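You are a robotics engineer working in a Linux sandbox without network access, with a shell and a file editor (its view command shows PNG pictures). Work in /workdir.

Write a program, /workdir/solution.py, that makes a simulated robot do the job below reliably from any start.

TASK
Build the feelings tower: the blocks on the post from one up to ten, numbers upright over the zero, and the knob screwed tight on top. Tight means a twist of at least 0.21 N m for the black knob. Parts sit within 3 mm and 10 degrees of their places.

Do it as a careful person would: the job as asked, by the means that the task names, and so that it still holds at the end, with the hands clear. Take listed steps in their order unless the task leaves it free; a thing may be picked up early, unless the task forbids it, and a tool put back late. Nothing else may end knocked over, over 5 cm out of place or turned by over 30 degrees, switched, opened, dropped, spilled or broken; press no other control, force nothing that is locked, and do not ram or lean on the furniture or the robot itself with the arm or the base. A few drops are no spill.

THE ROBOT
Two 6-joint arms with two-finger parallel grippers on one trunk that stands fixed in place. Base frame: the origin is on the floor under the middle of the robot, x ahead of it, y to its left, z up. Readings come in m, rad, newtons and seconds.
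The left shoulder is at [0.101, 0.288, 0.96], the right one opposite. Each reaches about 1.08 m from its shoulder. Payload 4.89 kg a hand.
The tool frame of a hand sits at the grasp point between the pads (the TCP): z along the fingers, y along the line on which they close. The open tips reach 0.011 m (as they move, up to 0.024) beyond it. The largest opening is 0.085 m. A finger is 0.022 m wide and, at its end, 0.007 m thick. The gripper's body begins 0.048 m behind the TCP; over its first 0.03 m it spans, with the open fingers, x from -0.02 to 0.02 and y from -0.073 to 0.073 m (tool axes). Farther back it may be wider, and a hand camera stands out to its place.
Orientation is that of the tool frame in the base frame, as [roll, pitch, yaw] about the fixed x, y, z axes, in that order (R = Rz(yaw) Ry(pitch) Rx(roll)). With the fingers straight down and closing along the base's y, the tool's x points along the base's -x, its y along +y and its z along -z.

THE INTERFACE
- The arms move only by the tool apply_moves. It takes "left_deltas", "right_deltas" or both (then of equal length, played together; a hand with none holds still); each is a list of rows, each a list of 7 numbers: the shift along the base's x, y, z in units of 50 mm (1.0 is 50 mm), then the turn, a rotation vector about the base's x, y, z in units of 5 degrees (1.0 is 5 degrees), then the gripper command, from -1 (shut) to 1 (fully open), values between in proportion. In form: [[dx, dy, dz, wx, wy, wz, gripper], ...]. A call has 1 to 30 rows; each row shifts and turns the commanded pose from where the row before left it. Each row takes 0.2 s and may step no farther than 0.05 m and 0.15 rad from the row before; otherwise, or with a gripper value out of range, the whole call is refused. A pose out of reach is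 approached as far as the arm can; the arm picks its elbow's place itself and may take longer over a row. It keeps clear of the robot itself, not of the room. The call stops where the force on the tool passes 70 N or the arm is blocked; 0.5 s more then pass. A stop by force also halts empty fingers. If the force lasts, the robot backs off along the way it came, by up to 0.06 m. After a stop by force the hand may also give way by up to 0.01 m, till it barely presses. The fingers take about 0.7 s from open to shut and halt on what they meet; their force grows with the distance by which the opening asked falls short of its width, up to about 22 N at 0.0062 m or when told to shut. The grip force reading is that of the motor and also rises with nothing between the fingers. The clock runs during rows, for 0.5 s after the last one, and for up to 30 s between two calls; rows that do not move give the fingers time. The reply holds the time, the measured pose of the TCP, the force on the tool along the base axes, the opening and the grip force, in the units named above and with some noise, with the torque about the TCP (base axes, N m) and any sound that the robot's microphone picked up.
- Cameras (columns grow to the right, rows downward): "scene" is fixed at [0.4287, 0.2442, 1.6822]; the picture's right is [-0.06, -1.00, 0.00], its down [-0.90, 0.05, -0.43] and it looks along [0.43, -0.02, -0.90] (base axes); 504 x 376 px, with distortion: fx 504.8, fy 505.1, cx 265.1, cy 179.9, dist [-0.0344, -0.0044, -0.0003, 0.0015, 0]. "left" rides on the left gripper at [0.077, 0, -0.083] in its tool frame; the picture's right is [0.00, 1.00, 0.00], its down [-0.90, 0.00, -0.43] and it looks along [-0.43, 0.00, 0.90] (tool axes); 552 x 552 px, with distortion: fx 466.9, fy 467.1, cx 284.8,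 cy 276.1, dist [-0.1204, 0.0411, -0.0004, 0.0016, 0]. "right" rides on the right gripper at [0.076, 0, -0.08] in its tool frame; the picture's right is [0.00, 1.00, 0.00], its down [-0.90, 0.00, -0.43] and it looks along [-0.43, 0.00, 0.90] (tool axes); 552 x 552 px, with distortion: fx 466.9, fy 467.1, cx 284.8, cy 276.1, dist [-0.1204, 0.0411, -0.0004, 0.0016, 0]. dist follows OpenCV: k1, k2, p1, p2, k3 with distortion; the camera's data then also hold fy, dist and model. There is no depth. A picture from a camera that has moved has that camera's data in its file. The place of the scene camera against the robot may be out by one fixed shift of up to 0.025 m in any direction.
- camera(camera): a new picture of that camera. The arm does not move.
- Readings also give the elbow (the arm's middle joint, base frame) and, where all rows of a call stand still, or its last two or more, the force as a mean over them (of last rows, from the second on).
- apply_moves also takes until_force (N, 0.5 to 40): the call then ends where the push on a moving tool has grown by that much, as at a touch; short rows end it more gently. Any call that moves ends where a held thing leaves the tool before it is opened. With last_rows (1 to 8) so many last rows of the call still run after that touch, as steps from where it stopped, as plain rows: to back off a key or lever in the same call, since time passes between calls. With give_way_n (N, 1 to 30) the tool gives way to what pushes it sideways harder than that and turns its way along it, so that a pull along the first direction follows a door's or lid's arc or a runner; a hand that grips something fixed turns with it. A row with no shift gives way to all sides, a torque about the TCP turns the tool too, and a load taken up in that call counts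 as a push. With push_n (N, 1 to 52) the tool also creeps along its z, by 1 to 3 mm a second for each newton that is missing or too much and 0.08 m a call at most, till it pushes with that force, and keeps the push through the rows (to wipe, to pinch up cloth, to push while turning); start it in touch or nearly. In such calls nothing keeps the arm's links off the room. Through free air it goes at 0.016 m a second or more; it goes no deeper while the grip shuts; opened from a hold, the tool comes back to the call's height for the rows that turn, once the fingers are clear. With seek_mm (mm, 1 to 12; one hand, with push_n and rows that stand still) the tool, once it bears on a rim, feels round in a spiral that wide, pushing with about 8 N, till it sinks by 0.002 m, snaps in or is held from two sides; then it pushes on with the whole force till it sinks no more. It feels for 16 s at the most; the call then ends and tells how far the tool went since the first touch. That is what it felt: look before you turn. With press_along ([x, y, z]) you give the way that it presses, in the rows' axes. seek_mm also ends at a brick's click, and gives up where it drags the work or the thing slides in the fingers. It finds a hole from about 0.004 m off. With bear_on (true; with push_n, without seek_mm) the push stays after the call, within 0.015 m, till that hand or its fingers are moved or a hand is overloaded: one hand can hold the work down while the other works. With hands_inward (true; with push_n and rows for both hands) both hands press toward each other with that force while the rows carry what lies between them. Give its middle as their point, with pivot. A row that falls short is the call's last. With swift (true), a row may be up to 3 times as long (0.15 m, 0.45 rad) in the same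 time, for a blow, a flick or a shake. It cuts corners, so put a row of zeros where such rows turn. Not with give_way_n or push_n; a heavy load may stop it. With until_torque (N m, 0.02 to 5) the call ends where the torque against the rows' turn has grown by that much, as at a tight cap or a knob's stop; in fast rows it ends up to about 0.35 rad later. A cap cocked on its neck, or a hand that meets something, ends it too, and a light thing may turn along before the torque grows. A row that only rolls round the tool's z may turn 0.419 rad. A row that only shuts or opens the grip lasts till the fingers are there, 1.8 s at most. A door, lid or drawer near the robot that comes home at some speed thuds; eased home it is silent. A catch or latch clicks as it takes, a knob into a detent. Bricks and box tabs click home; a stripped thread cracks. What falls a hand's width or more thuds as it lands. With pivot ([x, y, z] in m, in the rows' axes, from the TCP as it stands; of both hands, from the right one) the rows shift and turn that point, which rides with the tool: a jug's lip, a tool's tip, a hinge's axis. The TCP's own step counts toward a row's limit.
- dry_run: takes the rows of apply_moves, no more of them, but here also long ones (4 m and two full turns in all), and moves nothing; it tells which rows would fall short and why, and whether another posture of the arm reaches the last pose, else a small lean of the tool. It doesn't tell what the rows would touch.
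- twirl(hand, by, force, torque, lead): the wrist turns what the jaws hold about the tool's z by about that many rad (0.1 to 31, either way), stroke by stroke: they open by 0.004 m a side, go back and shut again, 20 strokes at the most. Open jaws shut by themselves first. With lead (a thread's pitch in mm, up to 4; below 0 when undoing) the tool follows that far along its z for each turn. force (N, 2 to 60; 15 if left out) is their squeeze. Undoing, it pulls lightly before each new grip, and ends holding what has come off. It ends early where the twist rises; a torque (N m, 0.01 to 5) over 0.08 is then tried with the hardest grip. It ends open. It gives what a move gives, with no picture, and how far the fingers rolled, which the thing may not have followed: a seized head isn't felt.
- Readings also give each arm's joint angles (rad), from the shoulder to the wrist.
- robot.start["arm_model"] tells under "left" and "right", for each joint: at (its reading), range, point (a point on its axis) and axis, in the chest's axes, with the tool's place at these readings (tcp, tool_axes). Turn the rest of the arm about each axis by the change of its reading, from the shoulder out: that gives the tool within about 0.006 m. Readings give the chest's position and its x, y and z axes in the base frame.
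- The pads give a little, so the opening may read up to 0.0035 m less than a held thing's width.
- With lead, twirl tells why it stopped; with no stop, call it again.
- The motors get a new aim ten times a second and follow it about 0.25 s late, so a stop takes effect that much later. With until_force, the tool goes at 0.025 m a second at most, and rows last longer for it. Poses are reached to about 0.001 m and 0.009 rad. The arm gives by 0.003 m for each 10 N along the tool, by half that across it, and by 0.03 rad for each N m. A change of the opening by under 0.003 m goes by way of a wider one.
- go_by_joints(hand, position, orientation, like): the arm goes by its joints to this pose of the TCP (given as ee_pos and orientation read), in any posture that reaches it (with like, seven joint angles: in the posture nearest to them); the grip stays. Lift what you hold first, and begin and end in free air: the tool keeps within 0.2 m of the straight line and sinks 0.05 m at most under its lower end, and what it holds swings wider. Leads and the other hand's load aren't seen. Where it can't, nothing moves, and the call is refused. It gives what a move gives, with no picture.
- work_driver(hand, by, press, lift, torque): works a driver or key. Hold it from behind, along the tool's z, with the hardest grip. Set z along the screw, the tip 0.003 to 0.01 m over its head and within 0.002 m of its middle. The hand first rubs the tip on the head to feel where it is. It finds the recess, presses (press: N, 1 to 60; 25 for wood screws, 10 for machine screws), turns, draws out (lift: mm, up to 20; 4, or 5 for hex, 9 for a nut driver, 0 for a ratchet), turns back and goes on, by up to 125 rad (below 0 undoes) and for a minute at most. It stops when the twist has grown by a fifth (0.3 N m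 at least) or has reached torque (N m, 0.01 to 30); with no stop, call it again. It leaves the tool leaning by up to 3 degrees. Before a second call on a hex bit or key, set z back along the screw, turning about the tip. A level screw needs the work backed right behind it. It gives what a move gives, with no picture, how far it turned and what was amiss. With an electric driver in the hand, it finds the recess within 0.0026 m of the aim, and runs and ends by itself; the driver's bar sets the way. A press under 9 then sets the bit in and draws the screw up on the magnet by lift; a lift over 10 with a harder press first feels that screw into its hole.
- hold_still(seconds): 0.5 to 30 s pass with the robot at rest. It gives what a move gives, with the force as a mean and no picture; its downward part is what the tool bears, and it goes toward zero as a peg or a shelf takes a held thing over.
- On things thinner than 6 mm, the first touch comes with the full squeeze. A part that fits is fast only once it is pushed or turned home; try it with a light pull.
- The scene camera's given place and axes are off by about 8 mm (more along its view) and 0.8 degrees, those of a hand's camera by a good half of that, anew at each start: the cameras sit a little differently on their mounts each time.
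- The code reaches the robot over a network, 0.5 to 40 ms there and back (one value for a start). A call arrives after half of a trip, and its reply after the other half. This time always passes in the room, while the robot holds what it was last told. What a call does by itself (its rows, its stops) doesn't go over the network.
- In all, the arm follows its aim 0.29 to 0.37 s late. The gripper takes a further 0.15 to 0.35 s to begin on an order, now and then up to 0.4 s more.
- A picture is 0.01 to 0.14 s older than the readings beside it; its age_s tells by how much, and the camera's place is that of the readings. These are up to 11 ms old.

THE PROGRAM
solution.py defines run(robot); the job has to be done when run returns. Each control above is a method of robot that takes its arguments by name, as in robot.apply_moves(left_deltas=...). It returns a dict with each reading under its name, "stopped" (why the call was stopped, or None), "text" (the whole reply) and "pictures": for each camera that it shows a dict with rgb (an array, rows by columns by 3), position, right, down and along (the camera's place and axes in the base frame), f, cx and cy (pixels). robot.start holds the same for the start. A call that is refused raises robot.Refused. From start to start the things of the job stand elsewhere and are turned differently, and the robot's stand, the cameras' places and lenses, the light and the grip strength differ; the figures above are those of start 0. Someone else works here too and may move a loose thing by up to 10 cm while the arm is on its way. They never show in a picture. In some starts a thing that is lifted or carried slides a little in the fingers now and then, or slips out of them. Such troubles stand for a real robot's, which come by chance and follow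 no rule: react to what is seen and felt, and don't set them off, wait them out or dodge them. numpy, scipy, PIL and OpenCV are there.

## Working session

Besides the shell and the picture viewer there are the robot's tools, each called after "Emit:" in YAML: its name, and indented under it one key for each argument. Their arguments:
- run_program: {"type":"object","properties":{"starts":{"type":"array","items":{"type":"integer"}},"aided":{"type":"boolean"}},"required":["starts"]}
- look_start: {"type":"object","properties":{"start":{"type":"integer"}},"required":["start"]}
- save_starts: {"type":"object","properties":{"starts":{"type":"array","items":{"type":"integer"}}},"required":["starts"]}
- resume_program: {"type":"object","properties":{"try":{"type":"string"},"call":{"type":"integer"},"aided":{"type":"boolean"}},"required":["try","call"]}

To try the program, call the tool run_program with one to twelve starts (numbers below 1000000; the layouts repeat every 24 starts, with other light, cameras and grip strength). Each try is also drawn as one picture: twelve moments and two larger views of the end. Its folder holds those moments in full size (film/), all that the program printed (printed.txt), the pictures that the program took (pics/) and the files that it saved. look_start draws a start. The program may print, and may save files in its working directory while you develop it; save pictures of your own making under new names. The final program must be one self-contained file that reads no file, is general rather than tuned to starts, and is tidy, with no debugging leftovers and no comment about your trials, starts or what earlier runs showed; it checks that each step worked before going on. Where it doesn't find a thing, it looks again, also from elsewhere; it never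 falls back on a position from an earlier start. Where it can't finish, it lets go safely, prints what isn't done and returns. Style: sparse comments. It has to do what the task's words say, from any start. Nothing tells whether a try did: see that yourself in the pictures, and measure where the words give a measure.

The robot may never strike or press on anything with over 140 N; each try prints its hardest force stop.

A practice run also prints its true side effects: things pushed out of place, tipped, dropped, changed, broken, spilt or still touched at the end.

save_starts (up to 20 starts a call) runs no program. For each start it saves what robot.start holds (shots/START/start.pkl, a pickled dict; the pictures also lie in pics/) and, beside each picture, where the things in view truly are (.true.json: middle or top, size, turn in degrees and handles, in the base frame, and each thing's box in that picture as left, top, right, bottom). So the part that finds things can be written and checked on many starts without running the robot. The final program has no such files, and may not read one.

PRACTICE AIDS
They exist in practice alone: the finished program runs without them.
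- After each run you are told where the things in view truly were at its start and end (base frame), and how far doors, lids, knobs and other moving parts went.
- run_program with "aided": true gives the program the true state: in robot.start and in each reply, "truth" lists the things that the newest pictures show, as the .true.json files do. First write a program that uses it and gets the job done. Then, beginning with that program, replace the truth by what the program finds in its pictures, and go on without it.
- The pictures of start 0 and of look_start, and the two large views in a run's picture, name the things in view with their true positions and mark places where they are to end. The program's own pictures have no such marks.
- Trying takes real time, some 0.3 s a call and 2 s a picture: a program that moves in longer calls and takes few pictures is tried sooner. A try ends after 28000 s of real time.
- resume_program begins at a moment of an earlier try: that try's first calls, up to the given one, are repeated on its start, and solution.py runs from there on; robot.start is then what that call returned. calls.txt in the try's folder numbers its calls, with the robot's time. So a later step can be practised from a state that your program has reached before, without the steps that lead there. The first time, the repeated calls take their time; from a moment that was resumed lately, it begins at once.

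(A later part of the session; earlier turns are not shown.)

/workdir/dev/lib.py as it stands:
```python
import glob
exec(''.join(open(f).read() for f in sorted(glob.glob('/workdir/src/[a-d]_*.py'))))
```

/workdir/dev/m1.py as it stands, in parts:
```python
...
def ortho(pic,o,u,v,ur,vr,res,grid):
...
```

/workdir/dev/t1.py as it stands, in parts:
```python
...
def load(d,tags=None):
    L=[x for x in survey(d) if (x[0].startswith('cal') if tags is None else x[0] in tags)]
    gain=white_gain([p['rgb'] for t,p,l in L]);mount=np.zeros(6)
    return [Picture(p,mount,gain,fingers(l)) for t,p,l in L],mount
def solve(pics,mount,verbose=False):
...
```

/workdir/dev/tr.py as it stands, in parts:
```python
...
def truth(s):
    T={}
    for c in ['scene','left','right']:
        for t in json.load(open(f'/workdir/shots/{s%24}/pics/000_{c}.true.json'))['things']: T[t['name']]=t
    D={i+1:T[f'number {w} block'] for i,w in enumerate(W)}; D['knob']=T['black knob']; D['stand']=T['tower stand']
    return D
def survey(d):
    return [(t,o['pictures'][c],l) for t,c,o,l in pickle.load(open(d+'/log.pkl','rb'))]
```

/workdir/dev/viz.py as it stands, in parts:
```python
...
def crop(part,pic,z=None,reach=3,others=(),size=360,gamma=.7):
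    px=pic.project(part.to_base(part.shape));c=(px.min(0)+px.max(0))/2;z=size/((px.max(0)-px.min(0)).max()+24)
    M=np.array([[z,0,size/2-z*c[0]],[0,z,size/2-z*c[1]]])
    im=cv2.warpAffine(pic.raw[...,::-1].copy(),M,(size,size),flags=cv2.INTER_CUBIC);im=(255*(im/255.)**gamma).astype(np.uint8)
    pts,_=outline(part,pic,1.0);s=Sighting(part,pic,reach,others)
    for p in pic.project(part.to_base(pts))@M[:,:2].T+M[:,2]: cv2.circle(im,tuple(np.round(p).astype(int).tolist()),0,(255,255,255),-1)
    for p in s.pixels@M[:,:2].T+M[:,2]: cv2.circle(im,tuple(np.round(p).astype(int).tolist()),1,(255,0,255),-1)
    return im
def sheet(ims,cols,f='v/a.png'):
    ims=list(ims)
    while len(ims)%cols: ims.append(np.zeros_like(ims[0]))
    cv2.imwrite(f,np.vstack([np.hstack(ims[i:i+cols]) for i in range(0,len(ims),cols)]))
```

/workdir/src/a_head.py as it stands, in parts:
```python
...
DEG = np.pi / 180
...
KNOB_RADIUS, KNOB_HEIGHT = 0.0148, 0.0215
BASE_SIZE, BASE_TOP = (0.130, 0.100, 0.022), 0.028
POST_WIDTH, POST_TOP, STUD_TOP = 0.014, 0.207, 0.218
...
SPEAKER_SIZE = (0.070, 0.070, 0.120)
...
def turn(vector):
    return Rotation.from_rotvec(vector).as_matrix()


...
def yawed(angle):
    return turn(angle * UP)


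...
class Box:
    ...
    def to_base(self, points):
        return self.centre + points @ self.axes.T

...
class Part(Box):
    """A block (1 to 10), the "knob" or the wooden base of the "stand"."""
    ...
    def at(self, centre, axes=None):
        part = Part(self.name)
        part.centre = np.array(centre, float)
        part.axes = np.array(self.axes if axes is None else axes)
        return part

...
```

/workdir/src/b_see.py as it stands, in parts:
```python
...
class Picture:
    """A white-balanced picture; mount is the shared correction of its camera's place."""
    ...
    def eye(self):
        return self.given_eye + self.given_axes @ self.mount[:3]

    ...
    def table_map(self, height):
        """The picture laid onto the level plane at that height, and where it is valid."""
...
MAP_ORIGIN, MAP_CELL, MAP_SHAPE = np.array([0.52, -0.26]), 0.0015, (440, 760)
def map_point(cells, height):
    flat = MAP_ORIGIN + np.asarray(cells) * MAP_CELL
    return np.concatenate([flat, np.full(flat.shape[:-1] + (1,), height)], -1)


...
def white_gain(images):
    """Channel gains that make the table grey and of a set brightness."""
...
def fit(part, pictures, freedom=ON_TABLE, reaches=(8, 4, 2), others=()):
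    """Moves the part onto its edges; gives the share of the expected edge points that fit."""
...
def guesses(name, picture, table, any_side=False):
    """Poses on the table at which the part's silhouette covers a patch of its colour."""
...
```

```bash
cd /workdir; sed -i 's/BASE_SIZE, BASE_TOP = (0.130, 0.100, 0.022)/BASE_SIZE, BASE_TOP = (0.130, 0.100, 0.021)/; s/BEVELS = .*/BEVELS = {"block": 0.0016, "knob": 0.0015, "stand": 0.003}/' src/a_head.py
cat > dev/t5.py <<'EOF'
import sys;sys.path.insert(0,'dev')
from t1 import *; from viz import *; from m1 import ortho
import pickle
C={}
for d in sorted(glob.glob('runs/006_*')):
    s=int(d.split('start')[1]);pics,mount=load(d);table,tracks=solve(pics,mount)
    C[s]=(mount.copy(),table,[(p.name,p.centre,p.axes) for p,_ in tracks])
    if s==23: P=pics
pickle.dump(C,open('dev/cal.pkl','wb'))
def dat(p):
    A=p.axes;return dict(rgb=p.raw,position=p.eye,right=A[:,0],down=A[:,1],along=A[:,2],f=p.focal[0],fy=p.focal[1],cx=p.middle[0],cy=p.middle[1],dist=p.dist)
off=.15;X,Y,Z=np.eye(3)
ims=[ortho(dat(P[3]),np.array([0.82,off,0.73]),-Y,-Z,(0,.25),(-.16,.02),.0005,.02),
     ortho(dat(P[5]),np.array([0,off-.045,0.73]),X,-Z,(.75,1.0),(-.16,.02),.0005,.02),
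     ortho(dat(P[2]),np.array([0,off,0.85]),-Y,-X,(0,.25),(-.96,-.78),.0005,.02),
     ortho(dat(P[3]),np.array([0,off,0.85]),-Y,-X,(0,.25),(-.96,-.78),.0005,.02),
     ortho(dat(P[1]),np.array([0,off,0.73]),-Y,-X,(-.72,-.22),(-.9,-.54),.001,.05),
     ortho(dat(P[0]),np.array([0,off,0.73]),-Y,-X,(-.72,-.22),(-.9,-.54),.001,.05)]
sheet([cv2.resize(i,(500,360)) for i in ims],3)
EOF
python3 dev/t5.py
```

```text
  none 1
```

View /workdir/v/a.png

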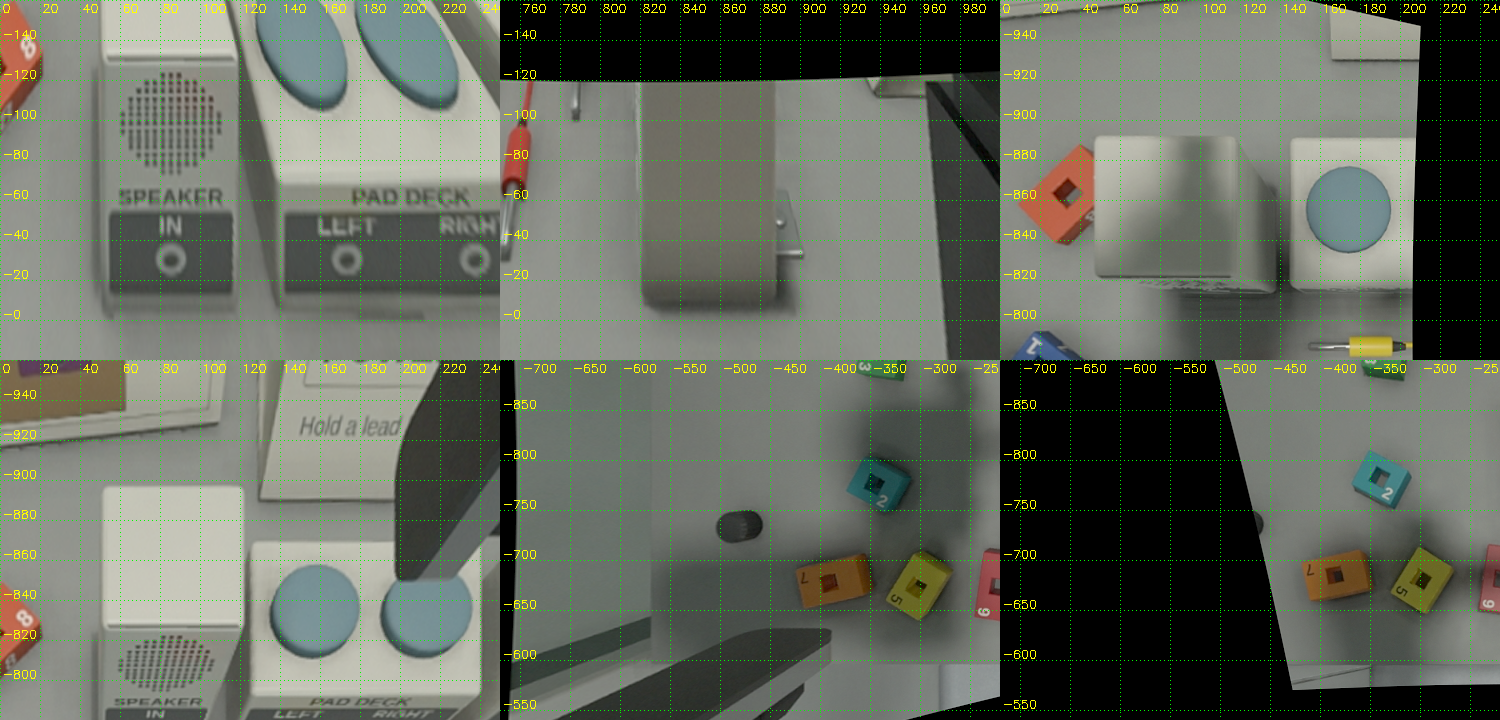

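```bash
cd /workdir; sed -i 's/SPEAKER_SIZE = .*/SPEAKER_SIZE = (0.070, 0.070, 0.125)/' src/a_head.py; cat >> src/b_see.py <<'EOF'


def log_slopes(picture, height, axis, gap):
    """Step of each colour's logarithm across gap cells of a map, zero where it is not valid."""
    rgb, valid = picture.table_map(height)
    logs = cv2.GaussianBlur(np.log(rgb + 4), (0, 0), 0.7)
    valid = cv2.erode(valid.astype(np.uint8), np.ones((2 * gap + 3,) * 2, np.uint8))
    return (np.roll(logs, -gap, axis) - np.roll(logs, gap, axis)) * valid[..., None]


def find_wall(pictures, table):
    """The y of the table's left edge, where the wall stands."""
    score = np.zeros(MAP_SHAPE[1])
    rows = slice(*((np.array([0.62, 1.0]) - MAP_ORIGIN[0]) / MAP_CELL).astype(int))
    for picture in pictures:
        slopes = log_slopes(picture, table, 1, 1)[rows]
        sharp = slopes - (np.roll(slopes, 3, 1) + np.roll(slopes, -3, 1)) / 2
        tint = sharp[..., 1] - sharp[..., ::2].mean(-1)
        for signal, cap in ((sharp.mean(-1), 0.06), (tint, 0.02)):
            pieces = np.clip(signal, -cap, cap)[:240].reshape(6, 40, -1).mean(1) / cap
            score += np.abs(pieces).mean(0) ** 2
    ys = MAP_ORIGIN[1] + np.arange(MAP_SHAPE[1]) * MAP_CELL
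    score[ys < 0.5] = 0
    return ys[score.argmax()], score.max() / score[np.abs(ys - ys[score.argmax()]) > 0.01].max()


def find_speaker(pictures, table):
    """The tall white box beside the work, by the four edges of its top."""
    half = int(round(SPEAKER_SIZE[0] / 2 / MAP_CELL))
    edges = np.zeros((4,) + MAP_SHAPE)
    for picture in pictures:
        for axis in (0, 1):
            step = np.clip(log_slopes(picture, table + SPEAKER_SIZE[2], axis, 2).mean(-1), -0.3, 0.3)
            step = ndimage.uniform_filter1d(step, 2 * half - 6, axis=1 - axis)
            edges[2 * axis] += np.roll(step, half, axis)
            edges[2 * axis + 1] -= np.roll(step, -half, axis)
    score = edges.mean(0) + edges.min(0)
    cell = np.unravel_index(score.argmax(), MAP_SHAPE)
    return Box(map_point(cell, table + SPEAKER_SIZE[2] / 2), np.eye(3), SPEAKER_SIZE), score.max()


def find_sheet(pictures, table):
    """The instruction sheet that leans behind the work, by its bright lower edge."""
    step = sum(np.clip(log_slopes(picture, table, 0, 3).mean(-1), -0.1, 0.25) for picture in pictures)
    rows, columns = np.indices(MAP_SHAPE).astype(np.float32)
    length, best = int(0.42 / MAP_CELL), (-np.inf,)
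    for slant in np.arange(-0.3, 0.3, 0.01):
        sheared = cv2.remap(step, columns, rows + np.float32(slant) * (columns - MAP_SHAPE[1] / 2), cv2.INTER_LINEAR)
        score = ndimage.uniform_filter1d(sheared, length, axis=1, mode="constant")
        score[:int((0.92 - MAP_ORIGIN[0]) / MAP_CELL)] = 0
        best = max(best, (score.max(), slant, *np.unravel_index(score.argmax(), MAP_SHAPE)))
    score, slant, row, column = best
    foot = map_point([row + slant * (column - MAP_SHAPE[1] / 2), column], table)
    axes = yawed(-np.arctan(slant)) @ turn([0, 20 * DEG, 0])
    return Box(foot + axes @ [0.098, 0, 0.14], axes, (0.2, 0.46, 0.34)), score
EOF
cat > dev/t6.py <<'EOF'
import sys;sys.path.insert(0,'dev')
from t1 import *; from viz import *
import pickle
C=pickle.load(open('dev/cal.pkl','rb'));ims=[]
OFF={1:.05,2:0,4:.05,10:0,11:.05,12:0,15:.05,16:.15,18:.05,19:.05,21:.05,23:.15}
for s,(m,table,pl) in C.items():
    pics,mount=load(f'runs/006_start{s}');mount[:]=m;parts=[Part(n).at(c,a) for n,c,a in pl];T=truth(s)
    t0=time.time();w,ws=find_wall(pics,table);sp,ss=find_speaker(pics,table);sh,hs=find_sheet(pics,table);t1=time.time()
    foot=sh.to_base(np.array([-.098,0,-.14]))
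    c=[]
    for p in pics:
        for g in guesses('knob',p,table):
            if any(np.linalg.norm(g.centre-x[1].centre)<.008 for x in c): continue
            q,sg=fit(g,pics,others=parts+[sp],reaches=(5,3,2))
            if q>.3: c.append((q,g,len(sg),np.mean(np.concatenate([x.contrast for x in sg]))))
    c.sort(key=lambda x:-x[0])
    print(s,'wall %.3f %.1f'%(w-OFF[s],ws),'spk',(sp.centre-[0,OFF[s],0]).round(3)[:2],'%.2f'%ss,'sheet',foot.round(3)[:2],'%.0f %.2f'%(sh.yaw/DEG,hs),'t%.1f %.1f'%(t1-t0,time.time()-t1),
      [(round(q,2),n,round(float(k),2),((g.centre-T['knob']['centre'])*1e3).round(1)[:2].tolist()) for q,g,n,k in c[:3]])
EOF
python3 dev/t6.py
```

```text
1 wall 0.568 3.8 spk [0.778 0.248] 0.44 sheet [0.979 0.229] 1 0.80 t3.8 8.5 [(0.86, 4, 0.89, [-0.6, -0.1]), (0.53, 1, 0.63, [202.7, 97.7]), (0.47, 1, 0.41, [231.5, 109.8])]
10 wall 0.570 10.6 spk [0.748 0.158] 0.45 sheet [1.031 0.097] 9 0.51 t3.4 7.5 [(0.78, 6, 0.83, [-1.2, 0.2]), (0.47, 1, 0.55, [-73.2, -389.9]), (0.38, 2, 0.32, [150.5, 82.5])]
11 wall 0.568 3.3 spk [0.812 0.258] 0.39 sheet [1.03  0.139] -1 0.51 t2.9 8.0 [(0.89, 4, 0.93, [-0.5, -0.7]), (0.88, 4, 0.93, [-0.5, -0.7]), (0.41, 1, 0.61, [115.5, -505.1])]
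12 wall 0.568 8.9 spk [0.769 0.147] 0.50 sheet [1.026 0.101] -5 0.45 t3.5 5.8 [(0.75, 6, 0.83, [-0.4, -0.4]), (0.53, 5, 0.57, [153.9, 122.2]), (0.52, 1, 0.42, [19.4, -473.1])]
15 wall 0.568 2.5 spk [0.81  0.213] 0.41 sheet [1.026 0.176] -1 0.60 t3.2 3.9 [(0.78, 5, 0.85, [0.0, -0.7]), (0.47, 1, 0.6, [-66.1, -472.0]), (0.39, 5, 0.65, [-39.2, 76.2])]
16 wall 0.568 4.6 spk [ 0.859 -0.084] 0.83 sheet [1.011 0.282] 3 0.74 t1.9 6.2 [(0.89, 2, 0.97, [-0.9, -0.4]), (0.68, 2, 0.76, [263.7, -169.4]), (0.47, 1, 0.4, [326.5, -588.2])]
18 wall 0.568 2.4 spk [0.769 0.236] 0.43 sheet [1.042 0.174] 8 0.61 t2.3 4.7 [(0.79, 4, 0.62, [1.5, -1.1]), (0.56, 1, 0.5, [446.3, -105.2]), (0.56, 1, 0.5, [446.3, -105.2])]
19 wall 0.568 3.1 spk [0.816 0.202] 0.47 sheet [1.03  0.145] -4 0.54 t2.3 5.1 [(0.65, 4, 0.75, [-0.0, -0.9]), (0.5, 1, 0.64, [101.1, -536.7])]
2 wall 0.568 21.0 spk [0.806 0.214] 0.45 sheet [1.042 0.119] 7 0.49 t2.0 7.2 [(0.72, 4, 0.86, [-0.8, -0.1]), (0.47, 1, 0.63, [13.6, -431.4]), (0.43, 3, 0.74, [-157.0, -258.4])]
21 wall 0.568 1.1 spk [0.832 0.184] 0.39 sheet [1.028 0.145] -2 0.56 t3.4 8.1 [(0.81, 5, 0.92, [-1.1, -0.3]), (0.53, 1, 0.58, [-76.4, -436.8]), (0.53, 1, 0.36, [-82.5, -511.3])]
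23 wall 0.568 2.4 spk [ 0.859 -0.084] 0.80 sheet [1.024 0.229] 6 0.71 t3.7 10.0 [(1.0, 1, 0.98, [0.9, -1.6]), (0.47, 1, 0.58, [411.5, -145.2]), (0.43, 2, 0.79, [367.5, -295.0])]
4 wall 0.566 3.8 spk [0.796 0.218] 0.43 sheet [0.973 0.236] -0 0.82 t3.5 8.3 [(0.76, 4, 0.78, [-0.5, -0.7]), (0.5, 1, 0.53, [240.9, 287.1]), (0.48, 1, 0.5, [-63.5, -308.1])]
```

```bash
cd /workdir; cat > dev/t7.py <<'EOF'
import sys;sys.path.insert(0,'dev')
from t1 import *; from viz import *
import pickle
tags=['cal0','cal1','cal2','cal3','cal4','fivepre','fivehover','fiveleft','knobpre','knobnear','knobgrasp','knoblift','knobhover']
L=[x for x in survey('runs/005_start0') if x[0] in tags and x[1]['position'][1]>-.02];print([x[0] for x in L])
gain=white_gain([p['rgb'] for t,p,l in L[:5]]);mount=np.zeros(6);pics=[Picture(p,mount,gain,[]) for t,p,l in L]
table,tracks=solve(pics[:6],mount)
k=Part('knob').at([.918,.11,table+.01075]);print(fit(k,pics[:10])[0],k.centre)
ims=[crop(k,pics[i],gamma=.55) for i in(1,2,6,7,8,9,10)]
for i in (11,12):
    l=L[i][2];l0=L[10][2];ims.append(crop(k.at(k.centre+np.array(l['left_ee_pos'])-l0['left_ee_pos']),pics[i],gamma=.55))
C=pickle.load(open('dev/cal.pkl','rb'));pics,mount=load('runs/006_start19');mount[:]=C[19][0];k=Part('knob').at(truth(19)['knob']['centre']);fit(k,pics);ims.append(crop(k,pics[0],gamma=.55))
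sheet(ims,5)
EOF
python3 dev/t7.py
```

```text
['cal0', 'cal1', 'cal2', 'cal3', 'cal4', 'fivepre', 'fivehover', 'fiveleft', 'knobpre', 'knobnear', 'knobgrasp', 'knoblift', 'knobhover']
0.7318681318681318 [0.91701648 0.11049726 0.74052349]
```

View /workdir/v/a.png

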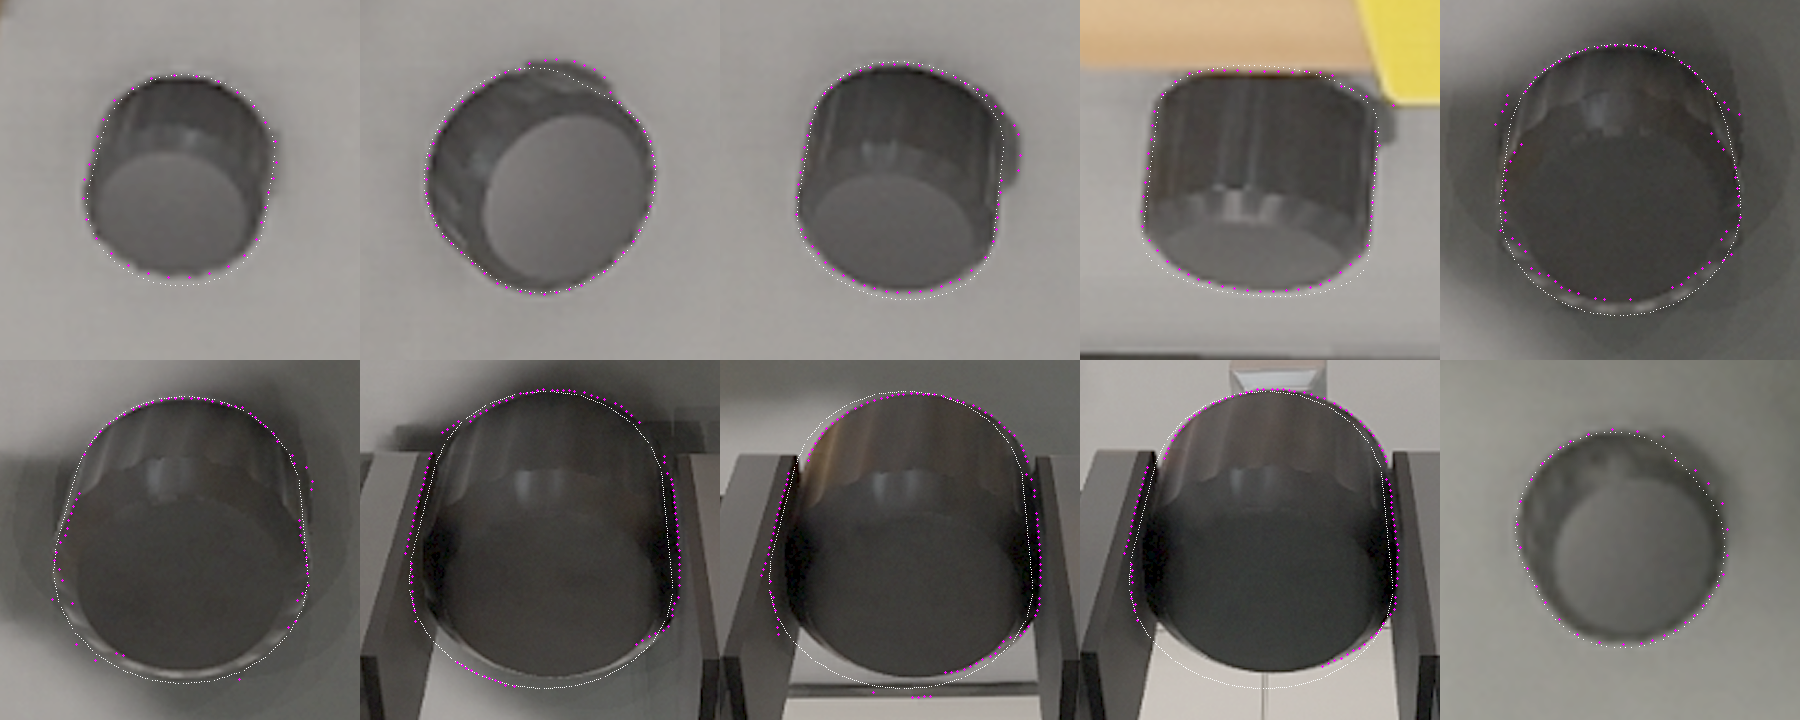

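```bash
cd /workdir; ls; ls src dev runs; cat src/a_head.py
```

```text
dev
pics
runs
shots
solution.py
src
start0
v
dev:
base.py
cal.pkl
e1.py
e2.py
e3.py
lg.py
lib.py
m1.py
m2.py
m3.py
mont.py
t1.py
t2.py
t3.py
t4.py
t5.py
t6.py
t7.py
tr.py
viz.py

runs:
002_start1
004_start0
005_start0
006_start1
006_start10
006_start11
006_start12
006_start15
006_start16
006_start18
006_start19
006_start2
006_start21
006_start23
006_start4

src:
a_head.py
b_see.py
"""Builds the feelings tower: ten number blocks on the post, then the knob screwed tight."""
import itertools

import cv2
import numpy as np
from scipy import ndimage
from scipy.spatial.transform import Rotation

DEG = np.pi / 180
UP = np.array([0.0, 0.0, 1.0])
CORNERS = np.array(list(itertools.product((-1.0, 1.0), repeat=3)))

BLOCK_HUES = (224, 193, 137, 91, 52.5, 40, 24, 7.5, 355.5, 281)
BLOCK_HUE_SPANS = (15, 15, 20, 18, 7, 7, 8, 7, 7, 28)
BLOCK_WIDTH, BLOCK_HEIGHT = 0.038, 0.018
KNOB_RADIUS, KNOB_HEIGHT = 0.0148, 0.0215
BASE_SIZE, BASE_TOP = (0.130, 0.100, 0.021), 0.028
POST_WIDTH, POST_TOP, STUD_TOP = 0.014, 0.207, 0.218
BEVELS = {"block": 0.0016, "knob": 0.0015, "stand": 0.003}
SPEAKER_SIZE = (0.070, 0.070, 0.125)


class GiveUp(Exception):
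    """The job cannot go on."""


class Retry(Exception):
    """A step did not work out and is to be planned anew."""


def turn(vector):
    return Rotation.from_rotvec(vector).as_matrix()


def turn_of(matrix):
    return Rotation.from_matrix(matrix).as_rotvec()


def yawed(angle):
    return turn(angle * UP)


def heading(angle):
    return np.array([np.cos(angle), np.sin(angle), 0.0])


def wrap(angle):
    return (angle + np.pi) % (2 * np.pi) - np.pi


class Box:
    def __init__(self, centre, axes, size):
        self.centre = np.array(centre, float)
        self.axes = np.array(axes, float)
        self.half = np.array(size, float) / 2

    @property
    def yaw(self):
        return np.arctan2(self.axes[1, 0], self.axes[0, 0])

    def to_base(self, points):
        return self.centre + points @ self.axes.T

    def distance(self, points):
        over = np.abs((points - self.centre) @ self.axes) - self.half
        return np.linalg.norm(np.maximum(over, 0), axis=-1) + np.minimum(over.max(-1), 0)

    def hides(self, eye, points, margin=0.002):
        start = (eye - self.centre) @ self.axes
        ray = (points - eye) @ self.axes
        ray[np.abs(ray) < 1e-9] = 1e-9
        ends = np.array([(side * (self.half + margin) - start) / ray for side in (-1, 1)])
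        enter, leave = ends.min(0).max(-1), ends.max(0).min(-1)
        return (enter < leave) & (leave > 0) & (enter < 0.99)


class Part(Box):
    """A block (1 to 10), the "knob" or the wooden base of the "stand"."""

    def __init__(self, name):
        self.name = name
        self.is_block = isinstance(name, int)
        if self.is_block:
            size = (0.037 + 0.003 * name, BLOCK_WIDTH, BLOCK_HEIGHT)
        else:
            size = BASE_SIZE if name == "stand" else (2 * KNOB_RADIUS, 2 * KNOB_RADIUS, KNOB_HEIGHT)
        super().__init__(np.zeros(3), np.eye(3), size)
        self.shape = CORNERS * self.half
        if name == "knob":
            self.shape = np.array([(heading(a) + z * UP) * self.half
                                   for a in np.arange(0, 360, 15) * DEG for z in (-1, 1)])

    def __str__(self):
        return f"block {self.name}" if self.is_block else f"the {self.name}"

    def at(self, centre, axes=None):
        part = Part(self.name)
        part.centre = np.array(centre, float)
        part.axes = np.array(self.axes if axes is None else axes)
        return part

    def rise(self):
        """Height of the centre over what the part lies on."""
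        if self.name == "stand":
            return BASE_TOP - self.half[2]
        return -(self.shape @ self.axes[2]).min()

    def resting_axes(self):
        sides = [np.eye(3), turn([np.pi / 2, 0, 0]), turn([0, np.pi / 2, 0])]
        return sides[:3 if self.is_block else 2 if self.name == "knob" else 1]
```

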